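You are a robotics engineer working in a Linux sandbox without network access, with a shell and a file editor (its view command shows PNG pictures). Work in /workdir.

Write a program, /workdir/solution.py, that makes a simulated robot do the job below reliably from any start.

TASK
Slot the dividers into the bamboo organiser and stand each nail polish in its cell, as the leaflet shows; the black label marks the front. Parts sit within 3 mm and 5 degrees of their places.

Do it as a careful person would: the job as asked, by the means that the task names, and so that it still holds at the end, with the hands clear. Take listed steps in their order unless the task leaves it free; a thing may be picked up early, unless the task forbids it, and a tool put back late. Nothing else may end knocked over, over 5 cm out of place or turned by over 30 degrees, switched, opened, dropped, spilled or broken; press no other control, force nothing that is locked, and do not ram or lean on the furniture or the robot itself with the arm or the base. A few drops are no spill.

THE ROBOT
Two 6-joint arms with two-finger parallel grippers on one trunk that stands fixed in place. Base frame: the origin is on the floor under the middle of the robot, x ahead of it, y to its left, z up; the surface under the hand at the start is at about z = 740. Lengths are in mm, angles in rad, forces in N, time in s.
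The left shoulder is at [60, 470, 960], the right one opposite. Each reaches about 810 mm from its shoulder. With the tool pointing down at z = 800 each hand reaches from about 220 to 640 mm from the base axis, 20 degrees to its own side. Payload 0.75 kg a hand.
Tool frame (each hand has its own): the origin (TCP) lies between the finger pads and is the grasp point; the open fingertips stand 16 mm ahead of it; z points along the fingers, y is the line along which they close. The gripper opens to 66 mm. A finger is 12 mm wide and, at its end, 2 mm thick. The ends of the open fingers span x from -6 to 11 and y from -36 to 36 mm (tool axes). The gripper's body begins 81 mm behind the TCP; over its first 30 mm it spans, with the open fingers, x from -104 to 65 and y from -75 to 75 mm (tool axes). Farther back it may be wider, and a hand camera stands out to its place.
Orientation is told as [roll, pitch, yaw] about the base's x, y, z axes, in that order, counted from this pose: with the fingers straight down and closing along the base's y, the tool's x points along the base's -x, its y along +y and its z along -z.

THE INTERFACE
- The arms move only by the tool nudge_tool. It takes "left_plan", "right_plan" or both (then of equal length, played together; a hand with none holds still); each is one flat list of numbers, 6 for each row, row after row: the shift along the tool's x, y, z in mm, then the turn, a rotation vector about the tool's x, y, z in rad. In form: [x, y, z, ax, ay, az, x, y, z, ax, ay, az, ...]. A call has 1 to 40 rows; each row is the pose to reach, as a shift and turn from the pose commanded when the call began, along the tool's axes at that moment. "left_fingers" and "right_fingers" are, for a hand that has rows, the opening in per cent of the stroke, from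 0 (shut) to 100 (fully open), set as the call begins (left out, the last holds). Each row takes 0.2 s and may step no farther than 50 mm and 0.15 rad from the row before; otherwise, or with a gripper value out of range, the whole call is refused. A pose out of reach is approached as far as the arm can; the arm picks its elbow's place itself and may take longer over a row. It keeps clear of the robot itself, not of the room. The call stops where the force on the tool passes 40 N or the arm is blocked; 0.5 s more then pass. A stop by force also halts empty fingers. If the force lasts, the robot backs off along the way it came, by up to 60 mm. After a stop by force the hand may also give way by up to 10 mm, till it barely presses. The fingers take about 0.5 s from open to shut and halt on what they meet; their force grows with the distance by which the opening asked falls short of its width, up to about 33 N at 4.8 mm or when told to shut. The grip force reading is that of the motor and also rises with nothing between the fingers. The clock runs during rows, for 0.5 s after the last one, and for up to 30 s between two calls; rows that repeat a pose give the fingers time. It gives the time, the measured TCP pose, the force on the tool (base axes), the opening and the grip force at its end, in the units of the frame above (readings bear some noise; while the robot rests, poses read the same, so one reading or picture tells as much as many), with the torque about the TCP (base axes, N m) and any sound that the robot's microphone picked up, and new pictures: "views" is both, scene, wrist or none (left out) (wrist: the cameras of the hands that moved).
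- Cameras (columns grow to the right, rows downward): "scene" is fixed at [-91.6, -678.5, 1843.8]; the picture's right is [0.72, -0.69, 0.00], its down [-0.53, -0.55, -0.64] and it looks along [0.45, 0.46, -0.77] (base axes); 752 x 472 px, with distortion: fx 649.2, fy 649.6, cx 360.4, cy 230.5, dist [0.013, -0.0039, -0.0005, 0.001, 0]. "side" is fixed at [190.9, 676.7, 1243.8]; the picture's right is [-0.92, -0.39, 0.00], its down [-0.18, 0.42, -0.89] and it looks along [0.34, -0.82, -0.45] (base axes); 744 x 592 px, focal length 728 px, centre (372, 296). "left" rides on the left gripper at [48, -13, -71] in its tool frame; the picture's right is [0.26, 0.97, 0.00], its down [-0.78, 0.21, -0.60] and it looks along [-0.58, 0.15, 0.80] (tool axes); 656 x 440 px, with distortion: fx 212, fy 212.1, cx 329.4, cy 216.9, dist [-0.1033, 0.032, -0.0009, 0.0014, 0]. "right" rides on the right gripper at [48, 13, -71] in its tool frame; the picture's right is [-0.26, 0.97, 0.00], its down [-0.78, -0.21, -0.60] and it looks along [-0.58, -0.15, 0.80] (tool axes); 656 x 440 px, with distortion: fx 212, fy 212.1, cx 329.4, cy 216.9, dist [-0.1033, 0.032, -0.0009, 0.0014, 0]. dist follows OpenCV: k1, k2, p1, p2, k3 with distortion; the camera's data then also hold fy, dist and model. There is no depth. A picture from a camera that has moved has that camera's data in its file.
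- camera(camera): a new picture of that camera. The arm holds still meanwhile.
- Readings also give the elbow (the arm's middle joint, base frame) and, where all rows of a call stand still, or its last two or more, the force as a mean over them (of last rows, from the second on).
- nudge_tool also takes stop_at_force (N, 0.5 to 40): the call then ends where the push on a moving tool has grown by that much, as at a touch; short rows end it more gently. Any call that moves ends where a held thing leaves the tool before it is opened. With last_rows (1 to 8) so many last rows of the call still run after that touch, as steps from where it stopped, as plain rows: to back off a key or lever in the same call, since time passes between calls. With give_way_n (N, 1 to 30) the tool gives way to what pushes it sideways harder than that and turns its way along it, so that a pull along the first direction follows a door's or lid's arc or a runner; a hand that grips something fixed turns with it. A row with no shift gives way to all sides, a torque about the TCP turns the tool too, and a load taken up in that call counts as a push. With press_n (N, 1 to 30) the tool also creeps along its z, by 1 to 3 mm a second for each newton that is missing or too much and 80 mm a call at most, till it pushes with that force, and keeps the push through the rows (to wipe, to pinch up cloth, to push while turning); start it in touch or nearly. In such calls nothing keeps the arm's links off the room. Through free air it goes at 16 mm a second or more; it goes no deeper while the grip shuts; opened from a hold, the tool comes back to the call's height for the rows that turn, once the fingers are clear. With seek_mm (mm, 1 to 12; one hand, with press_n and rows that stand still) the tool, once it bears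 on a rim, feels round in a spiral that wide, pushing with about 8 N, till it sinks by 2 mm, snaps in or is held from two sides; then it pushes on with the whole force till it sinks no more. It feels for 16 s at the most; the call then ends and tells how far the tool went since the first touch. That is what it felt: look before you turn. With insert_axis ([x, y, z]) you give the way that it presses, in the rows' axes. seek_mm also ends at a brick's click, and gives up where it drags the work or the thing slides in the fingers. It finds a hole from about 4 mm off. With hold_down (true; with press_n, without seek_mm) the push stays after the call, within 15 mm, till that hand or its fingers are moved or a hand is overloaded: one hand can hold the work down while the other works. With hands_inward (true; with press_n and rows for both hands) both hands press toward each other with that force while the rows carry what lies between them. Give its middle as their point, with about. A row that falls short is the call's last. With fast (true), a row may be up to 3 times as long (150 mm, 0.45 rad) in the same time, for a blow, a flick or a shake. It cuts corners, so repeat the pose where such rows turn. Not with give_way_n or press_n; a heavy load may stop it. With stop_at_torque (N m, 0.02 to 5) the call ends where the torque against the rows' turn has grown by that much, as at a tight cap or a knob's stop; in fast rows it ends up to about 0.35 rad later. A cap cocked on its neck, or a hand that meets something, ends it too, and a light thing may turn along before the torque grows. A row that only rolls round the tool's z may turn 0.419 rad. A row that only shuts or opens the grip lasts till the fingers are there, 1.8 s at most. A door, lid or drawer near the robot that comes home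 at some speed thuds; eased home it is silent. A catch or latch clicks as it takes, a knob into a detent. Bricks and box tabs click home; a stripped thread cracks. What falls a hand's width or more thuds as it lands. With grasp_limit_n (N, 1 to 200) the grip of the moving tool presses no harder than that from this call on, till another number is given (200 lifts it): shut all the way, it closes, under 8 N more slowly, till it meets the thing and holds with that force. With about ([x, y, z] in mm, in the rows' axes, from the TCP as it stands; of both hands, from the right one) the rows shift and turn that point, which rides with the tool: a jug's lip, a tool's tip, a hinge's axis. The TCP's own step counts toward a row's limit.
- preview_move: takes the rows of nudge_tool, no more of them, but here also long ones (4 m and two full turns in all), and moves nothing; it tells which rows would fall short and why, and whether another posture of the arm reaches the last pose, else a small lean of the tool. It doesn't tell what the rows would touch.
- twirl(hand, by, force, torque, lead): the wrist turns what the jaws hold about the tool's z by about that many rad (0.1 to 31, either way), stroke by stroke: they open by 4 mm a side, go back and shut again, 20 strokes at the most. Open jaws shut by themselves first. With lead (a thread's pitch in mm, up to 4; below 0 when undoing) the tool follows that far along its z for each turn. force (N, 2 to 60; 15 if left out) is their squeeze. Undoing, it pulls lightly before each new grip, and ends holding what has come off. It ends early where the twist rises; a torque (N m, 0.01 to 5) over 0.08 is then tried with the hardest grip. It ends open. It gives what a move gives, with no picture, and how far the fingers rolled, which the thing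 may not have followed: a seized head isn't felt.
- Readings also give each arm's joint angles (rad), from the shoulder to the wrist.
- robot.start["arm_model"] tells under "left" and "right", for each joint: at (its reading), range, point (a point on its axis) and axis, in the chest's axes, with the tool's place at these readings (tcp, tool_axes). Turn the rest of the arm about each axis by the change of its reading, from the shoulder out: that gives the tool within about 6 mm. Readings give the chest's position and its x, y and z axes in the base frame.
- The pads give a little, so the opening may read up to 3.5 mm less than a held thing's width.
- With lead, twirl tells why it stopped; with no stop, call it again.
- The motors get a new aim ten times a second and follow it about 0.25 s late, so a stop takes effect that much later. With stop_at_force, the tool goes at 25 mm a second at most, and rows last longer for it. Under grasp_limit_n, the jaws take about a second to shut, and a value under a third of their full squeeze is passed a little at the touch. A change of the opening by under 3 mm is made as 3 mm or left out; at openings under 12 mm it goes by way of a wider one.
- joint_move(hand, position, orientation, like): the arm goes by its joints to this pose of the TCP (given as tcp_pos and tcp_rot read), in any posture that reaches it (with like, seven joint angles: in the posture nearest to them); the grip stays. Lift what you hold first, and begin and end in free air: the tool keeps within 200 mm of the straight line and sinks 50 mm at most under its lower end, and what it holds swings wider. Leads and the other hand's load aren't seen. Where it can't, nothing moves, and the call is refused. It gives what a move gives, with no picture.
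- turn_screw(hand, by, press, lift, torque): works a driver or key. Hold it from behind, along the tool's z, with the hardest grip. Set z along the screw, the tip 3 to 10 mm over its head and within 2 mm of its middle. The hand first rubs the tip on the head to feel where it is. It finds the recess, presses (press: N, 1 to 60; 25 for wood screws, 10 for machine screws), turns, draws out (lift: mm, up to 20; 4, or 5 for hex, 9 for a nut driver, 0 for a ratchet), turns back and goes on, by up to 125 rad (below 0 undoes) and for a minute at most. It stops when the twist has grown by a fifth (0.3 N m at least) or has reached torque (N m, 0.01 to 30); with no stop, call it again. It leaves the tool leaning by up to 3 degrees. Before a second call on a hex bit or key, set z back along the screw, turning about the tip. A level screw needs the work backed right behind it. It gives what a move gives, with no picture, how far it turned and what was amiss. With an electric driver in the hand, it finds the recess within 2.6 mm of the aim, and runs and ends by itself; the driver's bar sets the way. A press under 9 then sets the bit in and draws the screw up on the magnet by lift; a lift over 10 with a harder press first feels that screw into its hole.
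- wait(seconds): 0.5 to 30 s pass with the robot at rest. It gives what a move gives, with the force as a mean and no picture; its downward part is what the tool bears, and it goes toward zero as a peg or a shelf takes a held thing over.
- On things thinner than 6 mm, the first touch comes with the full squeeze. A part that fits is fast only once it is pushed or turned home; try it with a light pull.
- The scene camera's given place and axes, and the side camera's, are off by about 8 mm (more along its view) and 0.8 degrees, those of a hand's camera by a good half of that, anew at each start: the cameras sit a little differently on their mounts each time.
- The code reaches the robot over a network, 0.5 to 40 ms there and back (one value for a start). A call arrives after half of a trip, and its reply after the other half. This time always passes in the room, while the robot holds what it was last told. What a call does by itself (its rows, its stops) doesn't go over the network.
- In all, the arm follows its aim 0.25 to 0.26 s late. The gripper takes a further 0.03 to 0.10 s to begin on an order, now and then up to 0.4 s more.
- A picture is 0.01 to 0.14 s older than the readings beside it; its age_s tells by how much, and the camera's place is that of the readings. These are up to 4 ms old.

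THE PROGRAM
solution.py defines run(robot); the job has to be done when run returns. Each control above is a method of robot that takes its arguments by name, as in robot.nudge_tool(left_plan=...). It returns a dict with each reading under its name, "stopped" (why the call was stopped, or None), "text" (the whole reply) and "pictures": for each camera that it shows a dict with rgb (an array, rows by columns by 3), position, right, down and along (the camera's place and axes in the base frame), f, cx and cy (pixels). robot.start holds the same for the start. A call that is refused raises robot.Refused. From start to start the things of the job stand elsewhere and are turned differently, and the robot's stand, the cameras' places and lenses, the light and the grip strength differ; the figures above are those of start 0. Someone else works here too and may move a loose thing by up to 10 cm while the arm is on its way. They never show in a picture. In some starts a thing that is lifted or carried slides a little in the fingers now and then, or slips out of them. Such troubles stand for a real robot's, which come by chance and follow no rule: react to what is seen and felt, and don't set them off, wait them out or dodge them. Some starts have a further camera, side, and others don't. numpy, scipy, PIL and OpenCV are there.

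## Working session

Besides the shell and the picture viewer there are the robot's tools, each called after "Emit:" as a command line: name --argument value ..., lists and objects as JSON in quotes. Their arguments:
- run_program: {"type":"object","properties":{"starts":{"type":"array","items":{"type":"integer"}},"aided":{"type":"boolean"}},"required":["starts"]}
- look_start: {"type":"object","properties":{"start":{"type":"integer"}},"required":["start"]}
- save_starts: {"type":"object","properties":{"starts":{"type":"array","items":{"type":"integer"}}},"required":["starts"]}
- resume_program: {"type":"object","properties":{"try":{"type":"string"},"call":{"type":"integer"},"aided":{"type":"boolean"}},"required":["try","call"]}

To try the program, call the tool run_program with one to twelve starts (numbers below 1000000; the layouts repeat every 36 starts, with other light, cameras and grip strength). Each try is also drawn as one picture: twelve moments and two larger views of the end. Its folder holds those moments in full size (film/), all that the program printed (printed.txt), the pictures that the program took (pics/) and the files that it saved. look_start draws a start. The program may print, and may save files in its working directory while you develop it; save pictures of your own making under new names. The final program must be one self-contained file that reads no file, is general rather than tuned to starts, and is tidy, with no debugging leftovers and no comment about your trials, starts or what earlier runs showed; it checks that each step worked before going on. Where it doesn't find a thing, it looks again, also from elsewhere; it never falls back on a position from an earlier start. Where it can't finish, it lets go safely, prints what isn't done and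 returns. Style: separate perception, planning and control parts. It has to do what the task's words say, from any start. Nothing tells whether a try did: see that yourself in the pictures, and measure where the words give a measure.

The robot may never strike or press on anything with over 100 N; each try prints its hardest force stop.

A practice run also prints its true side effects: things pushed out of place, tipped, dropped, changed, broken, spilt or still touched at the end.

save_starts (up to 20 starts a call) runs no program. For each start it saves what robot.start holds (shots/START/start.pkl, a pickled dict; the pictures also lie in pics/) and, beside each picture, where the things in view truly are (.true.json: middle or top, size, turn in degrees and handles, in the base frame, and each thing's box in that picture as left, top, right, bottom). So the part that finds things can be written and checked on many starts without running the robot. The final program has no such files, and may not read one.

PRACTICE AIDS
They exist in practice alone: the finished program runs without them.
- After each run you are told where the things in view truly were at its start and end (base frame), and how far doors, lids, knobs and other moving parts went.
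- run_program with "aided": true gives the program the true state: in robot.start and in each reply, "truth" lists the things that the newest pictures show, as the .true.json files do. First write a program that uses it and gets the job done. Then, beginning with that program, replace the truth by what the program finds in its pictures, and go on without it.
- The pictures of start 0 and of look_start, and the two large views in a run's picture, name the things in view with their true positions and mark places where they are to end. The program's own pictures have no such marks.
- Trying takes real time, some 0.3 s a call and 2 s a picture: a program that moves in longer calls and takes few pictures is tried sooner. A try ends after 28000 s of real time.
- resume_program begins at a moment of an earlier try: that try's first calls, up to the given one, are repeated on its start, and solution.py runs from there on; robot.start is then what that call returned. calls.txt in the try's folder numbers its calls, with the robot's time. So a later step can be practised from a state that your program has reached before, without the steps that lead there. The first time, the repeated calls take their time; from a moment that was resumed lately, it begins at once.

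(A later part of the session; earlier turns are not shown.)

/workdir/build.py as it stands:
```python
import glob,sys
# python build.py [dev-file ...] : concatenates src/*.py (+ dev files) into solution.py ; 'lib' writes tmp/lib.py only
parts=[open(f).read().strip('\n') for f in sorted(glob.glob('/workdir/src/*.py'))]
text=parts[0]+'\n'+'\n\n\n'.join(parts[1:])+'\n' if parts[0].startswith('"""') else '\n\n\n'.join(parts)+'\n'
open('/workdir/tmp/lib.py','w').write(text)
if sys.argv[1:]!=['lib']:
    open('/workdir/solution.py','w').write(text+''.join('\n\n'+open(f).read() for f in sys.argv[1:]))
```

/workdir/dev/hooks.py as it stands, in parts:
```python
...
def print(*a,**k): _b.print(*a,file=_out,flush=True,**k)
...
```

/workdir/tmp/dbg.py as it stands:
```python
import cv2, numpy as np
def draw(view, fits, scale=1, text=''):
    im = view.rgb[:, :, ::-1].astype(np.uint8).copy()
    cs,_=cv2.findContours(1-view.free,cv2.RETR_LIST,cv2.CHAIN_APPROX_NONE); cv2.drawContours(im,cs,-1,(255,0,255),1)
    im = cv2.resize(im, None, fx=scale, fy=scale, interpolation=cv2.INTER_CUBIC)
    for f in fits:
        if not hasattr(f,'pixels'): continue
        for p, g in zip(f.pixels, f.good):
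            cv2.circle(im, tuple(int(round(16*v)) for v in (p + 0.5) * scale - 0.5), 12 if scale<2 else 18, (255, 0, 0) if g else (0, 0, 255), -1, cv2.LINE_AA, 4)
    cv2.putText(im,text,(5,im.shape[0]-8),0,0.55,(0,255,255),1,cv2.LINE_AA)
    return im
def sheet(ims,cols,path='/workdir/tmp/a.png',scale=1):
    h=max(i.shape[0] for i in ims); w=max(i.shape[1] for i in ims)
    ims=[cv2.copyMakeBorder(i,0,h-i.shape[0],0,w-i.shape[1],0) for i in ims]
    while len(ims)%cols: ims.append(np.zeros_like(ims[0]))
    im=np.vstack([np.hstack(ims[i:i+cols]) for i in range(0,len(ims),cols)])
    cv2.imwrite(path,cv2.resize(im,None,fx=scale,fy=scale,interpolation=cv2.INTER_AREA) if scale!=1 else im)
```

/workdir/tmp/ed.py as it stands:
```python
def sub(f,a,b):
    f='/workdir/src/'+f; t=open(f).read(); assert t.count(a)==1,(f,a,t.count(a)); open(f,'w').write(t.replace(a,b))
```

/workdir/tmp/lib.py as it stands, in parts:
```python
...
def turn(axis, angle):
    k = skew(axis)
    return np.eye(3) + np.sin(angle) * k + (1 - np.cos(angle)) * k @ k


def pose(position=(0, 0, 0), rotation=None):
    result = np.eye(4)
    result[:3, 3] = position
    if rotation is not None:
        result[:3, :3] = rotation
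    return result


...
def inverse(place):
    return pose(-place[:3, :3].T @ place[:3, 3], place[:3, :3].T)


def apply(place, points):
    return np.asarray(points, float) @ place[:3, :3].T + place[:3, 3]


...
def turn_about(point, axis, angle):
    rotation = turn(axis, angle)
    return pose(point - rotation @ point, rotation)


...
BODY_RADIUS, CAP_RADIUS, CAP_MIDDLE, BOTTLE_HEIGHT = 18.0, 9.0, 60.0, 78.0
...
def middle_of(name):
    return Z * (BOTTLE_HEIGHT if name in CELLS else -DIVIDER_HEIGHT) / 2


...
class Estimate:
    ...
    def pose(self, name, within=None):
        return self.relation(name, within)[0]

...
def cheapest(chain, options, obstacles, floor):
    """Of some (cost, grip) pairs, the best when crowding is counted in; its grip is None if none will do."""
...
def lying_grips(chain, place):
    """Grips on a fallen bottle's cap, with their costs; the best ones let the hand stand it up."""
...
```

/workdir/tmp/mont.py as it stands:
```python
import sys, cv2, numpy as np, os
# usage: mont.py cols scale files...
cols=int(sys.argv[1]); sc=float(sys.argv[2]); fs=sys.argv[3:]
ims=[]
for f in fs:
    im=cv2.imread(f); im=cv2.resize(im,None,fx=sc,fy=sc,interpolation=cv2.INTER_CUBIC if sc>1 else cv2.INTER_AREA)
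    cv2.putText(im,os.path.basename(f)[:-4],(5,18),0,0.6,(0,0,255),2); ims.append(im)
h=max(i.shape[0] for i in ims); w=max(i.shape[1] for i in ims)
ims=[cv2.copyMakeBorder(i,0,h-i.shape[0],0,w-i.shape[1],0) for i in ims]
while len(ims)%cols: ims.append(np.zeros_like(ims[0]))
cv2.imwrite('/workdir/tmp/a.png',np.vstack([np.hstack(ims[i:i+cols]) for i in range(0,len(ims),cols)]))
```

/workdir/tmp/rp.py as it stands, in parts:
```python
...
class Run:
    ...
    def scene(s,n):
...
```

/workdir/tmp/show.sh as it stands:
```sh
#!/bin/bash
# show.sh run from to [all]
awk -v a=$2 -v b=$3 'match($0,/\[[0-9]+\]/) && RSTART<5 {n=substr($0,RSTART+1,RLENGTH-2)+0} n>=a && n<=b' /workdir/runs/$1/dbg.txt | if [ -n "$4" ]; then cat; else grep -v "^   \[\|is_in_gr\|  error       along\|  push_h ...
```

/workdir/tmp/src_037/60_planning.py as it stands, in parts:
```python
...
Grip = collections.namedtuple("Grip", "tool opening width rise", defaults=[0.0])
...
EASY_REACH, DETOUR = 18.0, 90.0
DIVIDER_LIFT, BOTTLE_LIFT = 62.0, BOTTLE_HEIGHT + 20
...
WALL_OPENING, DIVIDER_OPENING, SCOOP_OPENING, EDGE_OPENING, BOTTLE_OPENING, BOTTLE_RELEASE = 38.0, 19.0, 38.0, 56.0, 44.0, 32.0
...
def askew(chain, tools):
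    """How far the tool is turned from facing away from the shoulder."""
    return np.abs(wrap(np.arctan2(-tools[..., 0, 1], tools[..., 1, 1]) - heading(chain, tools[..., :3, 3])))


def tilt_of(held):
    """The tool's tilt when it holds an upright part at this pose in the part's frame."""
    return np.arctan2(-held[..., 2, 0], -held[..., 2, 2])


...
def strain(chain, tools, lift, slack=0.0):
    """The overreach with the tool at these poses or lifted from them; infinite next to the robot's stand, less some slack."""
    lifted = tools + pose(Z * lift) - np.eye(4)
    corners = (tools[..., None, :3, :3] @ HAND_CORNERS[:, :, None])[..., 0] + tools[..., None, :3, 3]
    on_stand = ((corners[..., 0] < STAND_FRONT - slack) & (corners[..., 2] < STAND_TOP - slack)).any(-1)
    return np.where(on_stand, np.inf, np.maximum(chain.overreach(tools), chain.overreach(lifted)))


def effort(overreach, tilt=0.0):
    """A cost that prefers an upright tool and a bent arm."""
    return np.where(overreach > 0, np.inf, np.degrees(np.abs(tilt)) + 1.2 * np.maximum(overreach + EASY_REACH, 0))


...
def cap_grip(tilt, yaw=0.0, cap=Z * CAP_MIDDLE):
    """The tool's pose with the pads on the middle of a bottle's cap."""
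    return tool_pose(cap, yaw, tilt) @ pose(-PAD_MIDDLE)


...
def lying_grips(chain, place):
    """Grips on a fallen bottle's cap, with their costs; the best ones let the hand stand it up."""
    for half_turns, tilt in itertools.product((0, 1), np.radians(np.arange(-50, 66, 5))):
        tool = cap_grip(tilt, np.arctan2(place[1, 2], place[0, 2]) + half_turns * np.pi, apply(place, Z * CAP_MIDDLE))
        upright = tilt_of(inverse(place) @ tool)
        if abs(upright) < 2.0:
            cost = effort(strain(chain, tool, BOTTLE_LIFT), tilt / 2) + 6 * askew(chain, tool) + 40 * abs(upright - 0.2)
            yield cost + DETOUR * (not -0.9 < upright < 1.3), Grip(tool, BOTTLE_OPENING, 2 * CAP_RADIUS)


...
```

```bash
cd /workdir && cat tmp/rp.py tmp/t45.py tmp/t52.py; cat src/40_*
```

```text
# replay helper: restores the scene at a look of a run
import sys, pickle, json, glob, copy
sys.path.insert(0,'/workdir/tmp')
from lib import *
import lib
from dbg import *
np.set_printoptions(precision=2,suppress=True,linewidth=200)
class Run:
    def __init__(s,name):
        s.dir=sorted(glob.glob('/workdir/runs/%s*'%name))[0]; s.d=pickle.load(open(s.dir+'/log.pkl','rb'))
        s.looks={l[0]:l for l in s.d['looks']}; s.order=[l[0] for l in s.d['looks']]
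        s.files=sorted((f for f in glob.glob(s.dir+'/pics/*.png') if not f.split('/')[-1].startswith('000')),key=lambda f:int(f.split('/')[-1].split('_')[0]))
    def pic(s,f):
        p=json.load(open(f[:-4]+'.json')); p['rgb']=cv2.imread(f)[:,:,::-1].copy(); return p
    def start(s):
        st=dict(s.d['start']); st['pictures']={f.split('_')[-1][:-4]:s.pic(f) for f in sorted(glob.glob(s.dir+'/pics/000_*.png'))}; return st
    def picture(s,n): return s.pic(s.files[s.order.index(n)])
    def truth(s,n): return s.d['log'][n-1][2].get('truth')
    def scene(s,n):
        sc=Scene(s.start()); _,cam,frames,cov,angles,opening,shapes=s.looks[n][:7]
        sc.frames={}
        for k,(v,t) in frames.items():
            f=object.__new__(getattr(lib,t)); f.__dict__.update(v)
            if t=='ArmFrame': f.chain=sc.chains[k.split()[0]]
            sc.frames[k]=f
        sc.covariance=cov.astype(float); sc.angles=dict(angles); sc.opening=dict(opening)
        sc.shapes={k:(ORGANISER if k=='organiser' else BottleShape(k) if k in CELLS else DIVIDERS[DIVIDER_KINDS[k]]) for k in shapes}
        sc.lost=set(s.looks[n][7]) if len(s.looks[n])>7 else set()
        return sc,sc.view(s.picture(n),cam)
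# replays the first round of every seek of some runs; prints suspect and tracked errors against the truth
from rp import *
import time,re
for run in sys.argv[1:]:
    R=Run(run); lines=open(R.dir+'/dbg.txt').read().split('\n'); last=None
    for l in lines:
        m=re.match(r'\[(\d+)\] t=\d+ seek (.*)',l)
        if not m: continue
        n0,name=int(m.group(1)),m.group(2)
        ns=[n for n in R.order if n>n0][:6]
        if len(ns)<3 or R.truth(ns[0]) is None: continue
        sc0=R.scene(ns[0])[0]; near=apply(sc0.pose(name),middle_of(name))
        key=(name,n0//60)
        if key==last: continue
        last=key
        def err(sc,p):
            O=[t for n in ns for t in (R.truth(n) or []) if ('bottle' in t['name'])==(name in CELLS) and ('bottle' in t['name'] or 'divider' in t['name'] and 'tray' not in t['name'])]
            w=apply(p,middle_of(name)); odd=[t for t in O if t['tilt']>5 or t['centre'][2]>800] or O
            t=min(odd,key=lambda t:np.linalg.norm(t['centre']-w)); return '%s t%d/%d'%((t['centre']-w).round(),t['tilt'],np.degrees(np.arccos(p[2,2])))
        views=[]
        for n in ns[:3]:
            sc,v=R.scene(n); sc.lose(name); sc.track(v,'organiser'); sc.track(v,'rack'); views.append(v)
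        t=time.time(); w=sc.suspect(views,name,near); out='%s %d %s %.1fs: '%(run,n0,name,time.time()-t)
        if w is None: print(out,'None'); continue
        out+=err(sc,w)
        for n in ns[:3]:
            sc,v=R.scene(n); sc.lose(name); sc.track(v,'organiser'); sc.track(v,'rack')
            out+=' | '+(err(sc,sc.pose(name))+' %.2f'%sc.fit(v,name).share if sc.find(v,name,w) else '-')
        print(out.replace('.]',']').replace('. ',' '),flush=True)
# bottle offsets: estimated at first check, at final inspection, and true (rounded truth pasted from the replies)
import re,glob,sys,numpy as np
sys.path.insert(0,'/workdir/tmp')
from lib import *
np.set_printoptions(precision=1,suppress=True,linewidth=200)
def offsets(long,short,bottles):
    P=np.array(long+short,float); M=np.array([(x*51,0) for x in(-1,0,1)]+[(0,y*51) for y in(-1.5,-.5,.5,1.5)])
    c=P.mean(0); yaw=np.arctan2(np.cross(M,P-c).sum(),(M*(P-c)).sum()); O=flat_pose(*c,0,yaw)
    B=apply(inverse(O),np.c_[bottles,np.zeros(7)])[:,:2]
    return np.array([min((b-cell[:2,3] for b in B),key=np.linalg.norm) for cell in CELLS.values()])
if __name__=='__main__':
  D={108:([(485,-139),(536,-138),(587,-137)],[(537,-215),(536,-164),(535,-112),(535,-62)],[(611,-37),(610,-86),(612,-138),(613,-188),(613,-240),(510,-89),(511,-190)]),
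  109:([(535,-88),(586,-88),(637,-88)],[(587,-164),(586,-113),(586,-62),(585,-11)],[(661,14),(662,-36),(662,-88),(662,-139),(664,-189),(561,-38),(561,-139)]),
  110:([(534,63),(585,63),(636,63)],[(586,-14),(586,38),(585,88),(585,139)],[(659,164),(662,113),(661,63),(660,13),(661,-40),(559,114),(559,12)]),
  113:([(484,-90),(535,-90),(586,-89)],[(535,-165),(534,-115),(534,-64),(534,-13)],[(610,12),(611,-38),(612,-90),(611,-140),(611,-192),(509,-39),(508,-141)]),
  121:([(533,-39),(584,-39),(635,-38)],[(585,-115),(584,-64),(584,-13),(583,38)],[(660,63),(659,13),(660,-38),(660,-89),(662,-140),(558,13),(559,-90)]),
  138:([(484,60),(535,60),(586,61)],[(536,-17),(536,35),(535,86),(535,136)],[(610,161),(611,111),(610,60),(612,10),(611,-41),(510,111),(509,9)])}
  A=[];E=[];F=[]
  for s,d in D.items():
    e=offsets(*d); A.append(e)
    rows=[(m[1],np.array(m[2].split(),float)[:2]) for m in (re.match(r'\s+error (\w+) [\d.-]+ \[(.*)\]',l) for l in open(glob.glob('/workdir/runs/035_start%d/dbg.txt'%s)[0])) if m]
    E.append([r[1] for r in rows[-7:]]); F.append([[r[1] for r in rows[:-7] if r[0]==c][-1] for c in CELLS])
    print(s,np.linalg.norm(e,axis=1))
  A,E,F=map(np.array,(A,E,F))
  for n,x in(('true',A),('final est',E),('check est',F),('true-final',A-E),('true-check',A-F)): print(n,x.mean((0,1)).round(2).tolist(),x.std((0,1)).round(2).tolist(),x.mean(0).round(1).tolist())
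# --------------------------------------------------------------------------------------------------
# Perception, part 2: one Kalman filter over the arms' errors, the cameras' mounts and the parts' poses.
# --------------------------------------------------------------------------------------------------

class Frame:
    """A pose within a parent frame, with six error terms: a twist along its own axes."""

    def __init__(self, parent, local, terms):
        self.parent, self.local, self.terms = parent, local, terms

    def effect(self, place):
        return adjoint(place)

    def correct(self, error):
        self.local = self.local @ twist_pose(error)


class ArmFrame(Frame):
    """The end of an arm, whose six error terms are offsets of the joints' readings."""

    def __init__(self, chain, terms):
        super().__init__(None, np.eye(4), terms)
        self.chain, self.offsets = chain, np.zeros(6)

    def read(self, angles):
        self.angles = angles
        self.local, self.twists = self.chain.forward(angles + self.offsets)

    def effect(self, place):
        return self.twists

    def correct(self, error):
        self.offsets = self.offsets + error
        self.read(self.angles)


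class Estimate:
    """A tree of named frames with the joint covariance of their errors."""

    def __init__(self):
        self.frames, self.covariance = {}, np.zeros((0, 0))

    def _terms(self, name, covariance):
        if name in self.frames:
            terms = self.frames[name].terms
        else:
            terms = slice(len(self.covariance), len(self.covariance) + 6)
            self.covariance = np.pad(self.covariance, (0, 6))
        self.covariance[terms], self.covariance[:, terms] = 0, 0
        self.covariance[terms, terms] = covariance
        return terms

    def put(self, name, parent, local, covariance):
        self.frames[name] = Frame(parent, local, self._terms(name, covariance))

    def put_arm(self, name, chain, covariance):
        self.frames[name] = ArmFrame(chain, self._terms(name, covariance))

    def loosen(self, name, covariance):
        terms = self.frames[name].terms
        self.covariance[terms, terms] += covariance

    def fade(self, name, keep, covariance):
        """Lets a frame's error relax toward zero with this covariance, keeping a part of it."""
        frame = self.frames[name]
        frame.local = twist_pose(pose_twist(frame.local) * keep)
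        self.covariance[frame.terms] *= keep
        self.covariance[:, frame.terms] *= keep
        self.loosen(name, covariance * (1 - keep ** 2))

    def _locate(self, name):
        if name is None:
            return np.eye(4), np.zeros((6, len(self.covariance)))
        frame = self.frames[name]
        place, jacobian = self._locate(frame.parent)
        place = place @ frame.local
        jacobian[:, frame.terms] += frame.effect(place)
        return place, jacobian

    def relation(self, name, within):
        """A frame's pose within another, and how the error terms move it there."""
        (place, jacobian), (base, base_jacobian) = self._locate(name), self._locate(within)
        return inverse(base) @ place, adjoint(inverse(base)) @ (jacobian - base_jacobian)

    def pose(self, name, within=None):
        return self.relation(name, within)[0]

    def predict(self, name, within):
        place, jacobian = self.relation(name, within)
        return place, jacobian @ self.covariance @ jacobian.T

    def learn(self, name, within, fit):
        total = np.zeros(len(self.covariance))
        for _ in range(3):
            place, jacobian = self.relation(name, within)
            effect = fit.matrix @ jacobian
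            gain = np.linalg.solve(effect @ self.covariance @ effect.T + np.eye(6), effect @ self.covariance).T
            error = gain @ (fit.target - fit.matrix @ pose_twist(place @ inverse(fit.pose)) + effect @ total)
            for frame in self.frames.values():
                frame.correct((error - total)[frame.terms])
            total = error
        self.covariance -= gain @ effect @ self.covariance
        self.covariance = (self.covariance + self.covariance.T) / 2
```

```bash
cd /workdir && python build.py lib && python tmp/t52.py 2>&1 | cut -c1-250; ls runs/037_start117 | grep -v "^d[0-9]"; ls runs/*.* 2>/dev/null | head; for s in 117 134 125 124 123 136 143 114 146; do echo $s $(grep -c TROUBLE runs/037_start$s/dbg.txt) $(grep "error \(red\|orange\|yellow\|green\|blue\|pink\|purple\)" runs/037_start$s/dbg.txt | tail -7 | awk '{print $3}'); done
```

```text
/workdir/tmp/t52.py:8: DeprecationWarning: Arrays of 2-dimensional vectors are deprecated. Use arrays of 3-dimensional vectors instead. (deprecated in NumPy 2.0)
  c=P.mean(0); yaw=np.arctan2(np.cross(M,P-c).sum(),(M*(P-c)).sum()); O=flat_pose(*c,0,yaw)
108 [2.  1.6 1.1 0.1 1.4 1.5 0.5]
109 [1.1 0.1 1.1 1.3 0.6 1.4 0.1]
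110 [2.6 1.4 0.8 2.2 1.9 0.6 1.1]
113 [1.2 0.3 1.4 0.4 1.4 0.5 1.5]
121 [1.4 1.  0.6 1.1 0.5 0.9 0.2]
138 [2.  0.9 1.9 0.3 1.7 0.6 1.2]
true [-0.46, -0.51] [0.8, 0.66] [[-0.6, -1.4], [-0.4, -0.4], [-0.5, -0.7], [-0.8, -0.1], [-0.6, -0.6], [0.3, -0.3], [-0.6, -0.1]]
final est [-0.35, -0.53] [0.66, 0.64] [[-0.4, -1.0], [-0.1, -0.4], [-0.2, -0.5], [-0.7, -0.2], [-0.3, -1.2], [0.1, -0.1], [-0.9, -0.3]]
check est [-0.13, -0.42] [0.65, 0.54] [[-0.2, -0.6], [0.2, -0.4], [-0.1, -0.8], [-0.2, -0.1], [-0.4, -0.8], [0.3, -0.3], [-0.4, -0.1]]
true-final [-0.1, 0.02] [0.47, 0.53] [[-0.1, -0.4], [-0.2, 0.0], [-0.4, -0.2], [-0.1, 0.2], [-0.3, 0.6], [0.2, -0.2], [0.3, 0.2]]
true-check [-0.32, -0.09] [0.34, 0.54] [[-0.3, -0.8], [-0.5, -0.0], [-0.4, 0.0], [-0.6, 0.0], [-0.3, 0.2], [0.0, -0.0], [-0.2, -0.0]]
calls.txt
dbg.txt
film
film.png
log.pkl
pics
printed.txt
solution.py
117 1 1.5 1.3 0.5 1.0 1.3 0.5 0.9
134 0 1.3 1.5 1.0 1.3 1.5 0.6 1.5
125 2 1.1 1.2 1.5 1.2 0.1 0.9 1.2
124 2 1.1 0.9 1.0 1.5 1.4 1.1 0.9
123 1 2.2 1.4 1.1 0.2 0.5 1.5 1.2
136 1 1.1 0.8 0.4 1.4 1.6 0.3 1.3
143 1 1.8 0.3 0.5 0.8 1.1 0.9 0.4
114 4 0.6 1.0 1.1 1.5 1.3 1.2 0.5
146 0 1.2 0.9 0.6 1.0 1.0 0.8 0.5
```

```bash
cd /workdir && cat tmp/ed.py && cat > tmp/t60.py <<'EOF'
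# share of lying orientations for which the right hand has a grip, by the place of the bottle's middle
from rp import *
R=Run('037_start127'); sc,v=R.scene(327); chain=sc.chains['right']
far=np.array([[2000,0,0.]])
ys=range(200,-651,-85)
print('    ',*['%4d'%y for y in ys])
for x in range(750,190,-60):
    row=[]
    for y in ys:
        n=0
        for yaw in np.radians(np.arange(0,360,45)):
            place=pose((x,y,758),turn(Z,yaw)@turn(Y,np.pi/2))@pose(-middle_of('red'))
            n+=cheapest(chain,lying_grips(chain,place),far,737.5)[1] is not None
        row.append(n)
    print('%4d'%x,*['%4d'%n for n in row],flush=True)
EOF
cd tmp && time python t60.py
```

```text
def sub(f,a,b):
    f='/workdir/src/'+f; t=open(f).read(); assert t.count(a)==1,(f,a,t.count(a)); open(f,'w').write(t.replace(a,b))
      200  115   30  -55 -140 -225 -310 -395 -480 -565 -650
 750    0    0    0    0    0    0    1    1    1    1    1
 690    0    0    0    0    2    2    2    4    4    3    2
 630    0    0    0    1    2    5    8    8    8    8    8
 570    0    0    1    3    6    8    8    8    8    8    8
 510    0    1    2    6    8    8    8    8    8    8    8
 450    0    2    4    8    8    8    8    8    8    8    8
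 390    0    2    7    8    8    8    8    8    8    8    8
 330    2    2    8    8    8    8    8    8    8    8    8
 270    1    3    8    8    8    8    8    8    8    8    8
 210    0    2    6    6    6    6    6    6    6    6    6
real	0m9.177s
user	0m9.360s
sys	0m0.064s
```

```bash
cd /workdir && cat > tmp/e1.py <<'EOF'
from ed import sub
sub('60_planning.py','''    """Grips on a fallen bottle's cap, with their costs; the best ones let the hand stand it up."""
    for half_turns, tilt in itertools.product((0, 1), np.radians(np.arange(-50, 66, 5))):
        tool = cap_grip(tilt, np.arctan2(place[1, 2], place[0, 2]) + half_turns * np.pi, apply(place, Z * CAP_MIDDLE))
        upright = tilt_of(inverse(place) @ tool)
        if abs(upright) < 2.0:
            cost = effort(strain(chain, tool, BOTTLE_LIFT), tilt / 2) + 6 * askew(chain, tool) + 40 * abs(upright - 0.2)
            yield cost + DETOUR * (not -0.9 < upright < 1.3), Grip(tool, BOTTLE_OPENING, 2 * CAP_RADIUS)
''','''    """Grips on a fallen bottle's cap, with their costs; the best ones let the hand stand it up and lean it least sideways."""
    cap, axis = apply(place, Z * CAP_MIDDLE), place[:3, 2]
    for half_turns, tilt, roll in itertools.product((0, 1), np.radians(np.arange(-70, 71, 5)), np.linspace(-0.66, 0.66, 7)):
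        tool = turn_about(cap, axis, roll) @ cap_grip(tilt, np.arctan2(axis[1], axis[0]) + half_turns * np.pi, cap)
        upright = tilt_of(inverse(place) @ tool)
        if abs(upright) < 2.4:
            cost = effort(strain(chain, tool, BOTTLE_LIFT), tilt / 2) + 6 * askew(chain, tool) + 40 * abs(upright - 0.2)
            cost += 60 * abs(roll) + DETOUR * (not -0.9 < upright < 1.3)
            yield cost, Grip(tool, BOTTLE_OPENING - 14 * abs(roll), 2 * CAP_RADIUS)
''')
EOF
cd tmp && python e1.py && cd .. && python build.py lib && cd tmp && time python t60.py
```

```text
      200  115   30  -55 -140 -225 -310 -395 -480 -565 -650
 750    0    0    0    0    0    2    4    8    8    7    3
 690    0    0    0    0    4    8    8    8    8    8    8
 630    0    0    0    5    8    8    8    8    8    8    8
 570    0    0    3    8    8    8    8    8    8    8    8
 510    0    1    8    8    8    8    8    8    8    8    8
 450    0    5    8    8    8    8    8    8    8    8    8
 390    0    8    8    8    8    8    8    8    8    8    8
 330    2    8    8    8    8    8    8    8    8    8    8
 270    4    8    8    8    8    8    8    8    8    8    8
 210    0    7    8    8    8    8    8    8    8    8    8
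real	0m41.933s
user	0m41.358s
sys	0m0.051s
```

```bash
cd /workdir && sed -i 's/if abs(upright) < 2.4:/if abs(upright) < 2.1:/' src/60_planning.py && python build.py lib && cd tmp && time python t60.py; cat fake.py | head -80; cat t42.py | head -60
```

```text
      200  115   30  -55 -140 -225 -310 -395 -480 -565 -650
 750    0    0    0    0    0    2    4    7    7    7    3
 690    0    0    0    0    4    8    8    8    8    8    8
 630    0    0    0    5    8    8    8    8    8    8    8
 570    0    0    3    8    8    8    8    8    8    8    8
 510    0    1    7    8    8    8    8    8    8    8    8
 450    0    5    8    8    8    8    8    8    8    8    8
 390    0    8    8    8    8    8    8    8    8    8    8
 330    2    8    8    8    8    8    8    8    8    8    8
 270    4    8    8    8    8    8    8    8    8    8    8
 210    0    7    8    8    8    8    8    8    8    8    8
from rp import *
import time
L=pickle.load(open('/workdir/tmp/layouts.pkl','rb'))
B={'blue':(-76,-223),'orange':(-12,-223),'purple':(52,-223),'green':(116,-223),'yellow':(-76,-297),'pink':(-12,-297),'red':(52,-297)}
START=Run('023_start47').start()
class FR: start=START
def fake(s):
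    o,rk,ry=L[s]; job=Job(FR); sc=job.scene; z=np.zeros((6,6))
    for n in ['organiser','rack',*CELLS]: sc._introduce(n)
    sc.place('organiser','table',flat_pose(*o,740,0),z); sc.place('rack','table',flat_pose(*rk,740,ry if abs(ry)<0.3 else np.radians(ry)),z)
    for c,b in B.items(): sc.place(c,'table',pose((o[0]+b[0],o[1]+b[1],745)),z)
    F=np.array([sc.pose(c)[:2,3] for c in CELLS]); job.tray=rectangle(pose((*(F.max(0)+F.min(0))/2,0)),np.ptp(F,axis=0)/2+41)
    return job,sc
def fake_hold(sc,side,name,grip):
    ch=sc.chains[side]; q=ch.posture(grip.tool); sc.angles[side]=q; sc.frames[side+' arm'].read(q); sc.opening[side]=grip.width-0.5
    sc.pinch(side,name,np.zeros((6,6)))
def show(name,sc,g):
    if g is None: return 'NONE'
    h=inverse(sc.pose(name))@g.tool; t=tilt_of(h); c=crowding(g,sc.obstacles(name))
    if name in CELLS: return '%.0f/a%.0f%s'%(np.degrees(t),np.degrees(askew(sc.chains['right'],g.tool)),'/c%.0f'%c if c>0 else '')
    return '%.0f/%.0f/d%.0f%s'%(np.degrees(t),h[0,3]*np.sign(h[1,1])-(5-h[2,3])*np.sin(t),-h[2,3],'/c%.0f'%c if c>0 else '')
from fake import *
z=np.zeros((6,6))
for s in map(int,sys.argv[1:]):
    job,sc=fake(s); ch=sc.chains
    for name in SLOTS:
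        stages=['long','short','bottles'][DIVIDER_KINDS[name]=='short':]
        if stage_efforts(ch,sc.pose('organiser'),stages[0]).max()>MOST_EFFORT:
            M=job.slide_map(); p=M.path(M.workplace(stages)); sc.place('organiser','table',p[-1],z)
        if name in ('divider 2','divider 6','divider 1','divider 7'):
          for flip in (1,-1):
            t0=time.time(); out='%d %s org(%.0f,%.0f,%.0f) %s'%(s,L[s][0],*sc.pose('organiser')[:2,3],np.degrees(yaw_of(sc.pose('organiser'))),name)
            sc.place(name,'table',flat_pose(340,270,742.5,-0.4)@pose(rotation=turn(X,flip*np.pi/2)),z)
            for k in range(4):
                g=plan_grip(sc,ch['left'],name,[])
                if g is None: out+=' NONE'; break
                fake_hold(sc,'left',name,g); out+=' | w%d o%d c%.0f d%.0f'%(g.width,g.opening,crowding(g,sc.obstacles(name)),-sc.pose('left tool',name)[2,3])
                slot=facing_away(ch['left'],sc.pose('organiser')@SLOTS[name]); h=sc.pose('left tool',name)
                if serves(DIVIDER_KINDS[name],h) and strain(ch['left'],slot@h,0)<0: out+=' OK'; break
                r=plan_rest(sc,'left',job.outlines(name)+[sc.outline('organiser')])
                if r is None: out+=' NOREST'; break
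                out+=' rest'+(' rim %s'%(inverse(sc.pose('organiser'))@r)[:2,3].round() if sc.support(name,r)=='organiser' else ' up' if r[2,2]>.9 else ' flat'); sc.place(name,sc.support(name,r),r,z)
            print(out,'%.0fs'%(time.time()-t0),flush=True)
        sc.put(name,'organiser',PARTS[name],z)
real	0m38.889s
user	0m38.391s
sys	0m0.118s
```

```bash
cd /workdir && tmp/show.sh 037_start127 259 330 all | cut -c1-110 | head -60; python tmp/mont.py 3 0.6 runs/037_start127/d26[57].jpg runs/037_start127/d27[3579].jpg runs/037_start127/d281.jpg runs/037_start127/d31[79].jpg
```

```text
[259] t=493 seek orange
   [261] right: orgr 0.95/791 s-1.0 rack 0.00/0 s-1.0 
   [263] right: orgr 0.83/778 s-1.0 rack 0.00/0 s-1.0 
   [265] right: orgr 0.88/936 s-1.0 rack 0.00/0 s-1.0 
      suspect None
   [267] right: orgr 0.95/792 s-1.0 rack 0.00/0 s-1.0 
   [269] right: orgr 0.82/763 s-1.0 rack 0.00/0 s-1.0 orae 0.18/21 s-1.0 orae 0.42/21 s-1.0 orae 0.59/21 s-1.0
   [271] right: orgr 0.88/924 s-1.0 rack 0.00/0 s-1.0 
      suspect None
   [273] right: orgr 0.00/0 s-1.0 rack 0.00/0 s-1.0 orae 0.24/52 s-1.0 orae 0.37/53 s-1.0 orae 0.39/53 s-1.0 
   [275] right: orgr 0.94/17 s-1.0 rack 0.00/0 s-1.0 orae 0.57/59 s-1.0 orae 0.50/59 s-1.0 orae 0.60/60 s-1.0 
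   [277] right: orgr 0.92/798 s-1.0 rack 0.00/0 s-1.0 orae 0.49/26 s-1.0 orae 0.59/26 s-1.0 orae 0.39/20 s-1.0
   [279] right: orgr 0.85/1480 s-1.0 rack 0.00/0 s-1.0 orae 0.46/59 s-1.0 orae 0.42/59 s-1.0 orae 0.51/46 s-1.
   [281] right: orgr 0.00/0 s-1.0 rack 0.00/0 s-1.0 orae 0.32/55 s-1.0 orae 0.58/39 s-1.0 orae 0.52/39 s-1.0 
      suspect None
   [283] right: orgr 0.96/796 s-1.0 rack 0.00/0 s-1.0 
   [285] right: orgr 0.81/763 s-1.0 rack 0.00/0 s-1.0 orae 0.00/0 s-1.0 orae 0.24/21 s-1.0 orae 0.36/21 s-1.0 
   [287] right: orgr 0.89/922 s-1.0 rack 0.00/0 s-1.0 
      suspect None
[287] TROUBLE the orange bottle is not to be found
[287] t=547 seek orange
   [289] right: orgr 0.97/790 s-1.0 rack 0.00/0 s-1.0 
   [291] right: orgr 0.83/759 s-1.0 rack 0.00/0 s-1.0 
   [293] right: orgr 0.90/926 s-1.0 rack 0.00/0 s-1.0 
      suspect None
   [295] right: orgr 0.97/798 s-1.0 rack 0.00/0 s-1.0 
   [297] right: orgr 0.80/765 s-1.0 rack 0.00/0 s-1.0 orae 0.00/0 s-1.0 orae 0.31/21 s-1.0 orae 0.37/21 s-1.0 
   [299] right: orgr 0.89/924 s-1.0 rack 0.00/0 s-1.0 
      suspect None
   [301] right: orgr 0.00/0 s-1.0 rack 0.00/0 s-1.0 orae 0.29/53 s-1.0 orae 0.27/53 s-1.0 orae 0.65/53 s-1.0 o
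   [303] right: orgr 0.96/26 s-1.0 rack 0.00/0 s-1.0 orae 0.39/59 s-1.0 orae 0.37/59 s-1.0 orae 0.31/59 s-1.0 
   [305] right: orgr 0.94/801 s-1.0 rack 0.00/0 s-1.0 orae 0.25/20 s-1.0 orae 0.45/22 s-1.0 orae 0.48/19 s-1.0
   [307] right: orgr 0.88/1479 s-1.0 rack 0.00/0 s-1.0 orae 0.34/35 s-1.0 orae 0.32/37 s-1.0 orae 0.22/47 s-1.
   [309] right: orgr 0.00/0 s-1.0 rack 0.00/0 s-1.0 orae 0.74/42 s-1.0 orae 0.72/42 s-1.0 orae 0.78/42 s-1.0 
      suspect None
   [311] right: orgr 0.96/787 s-1.0 rack 0.00/0 s-1.0 orae 0.00/0 s-1.0 
   [313] right: orgr 0.81/781 s-1.0 rack 0.00/0 s-1.0 orae 0.00/0 s-1.0 
   [315] right: orgr 0.88/939 s-1.0 rack 0.00/0 s-1.0 orae 0.00/0 s-1.0 
      suspect None
[315] TROUBLE the orange bottle is not to be found
[315] t=598 seek orange
   [317] right: orgr 0.96/747 s-1.0 rack 0.00/0 s-1.0 orae 0.32/56 s-1.0 orae 0.22/53 s-1.0 orae 0.21/52 s-1.0
   [319] right: orgr 0.88/313 s-1.0 rack 0.00/0 s-1.0 orae 0.33/57 s-1.0 orae 0.35/57 s-1.0 orae 0.35/57 s-1.0
   [321] right: orgr 0.95/550 s-1.0 rack 0.00/0 s-1.0 orae 0.00/37 s-1.0 orae 0.19/51 s-1.0 orae 0.27/51 s-1.0
      suspect [599. -52. 756.] z-axis [-0.85  0.52  0.01] x-axis [0.5  0.82 0.29]
   [323] right: orgr 0.93/924 s-1.0 rack 0.00/0 s-1.0 orae 0.41/71 s-1.0 orae 0.23/82 s-1.0 orae 0.35/69 s-1.0
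   [325] right: orgr 0.89/545 s-1.0 rack 0.00/0 s-1.0 orae 0.96/49 s-1.0 
   [327] right: orgr 0.88/717 s-1.0 rack 0.00/0 s-1.0 orae 0.88/50 s-1.0 
[327] t=620 take orange
      grip orange [602. -45. 760.] z-axis [-0.92  0.4  -0.02] x-axis [0.38 0.88 0.28] None
[327] TROUBLE the orange bottle is out of reach
[327] t=620 seek orange
   [329] right: orgr 0.97/886 s-1.0 rack 0.00/0 s-1.0 orae 0.46/67 s-1.0 orae 0.25/73 s-1.0 orae 0.21/66 s-1.0
```

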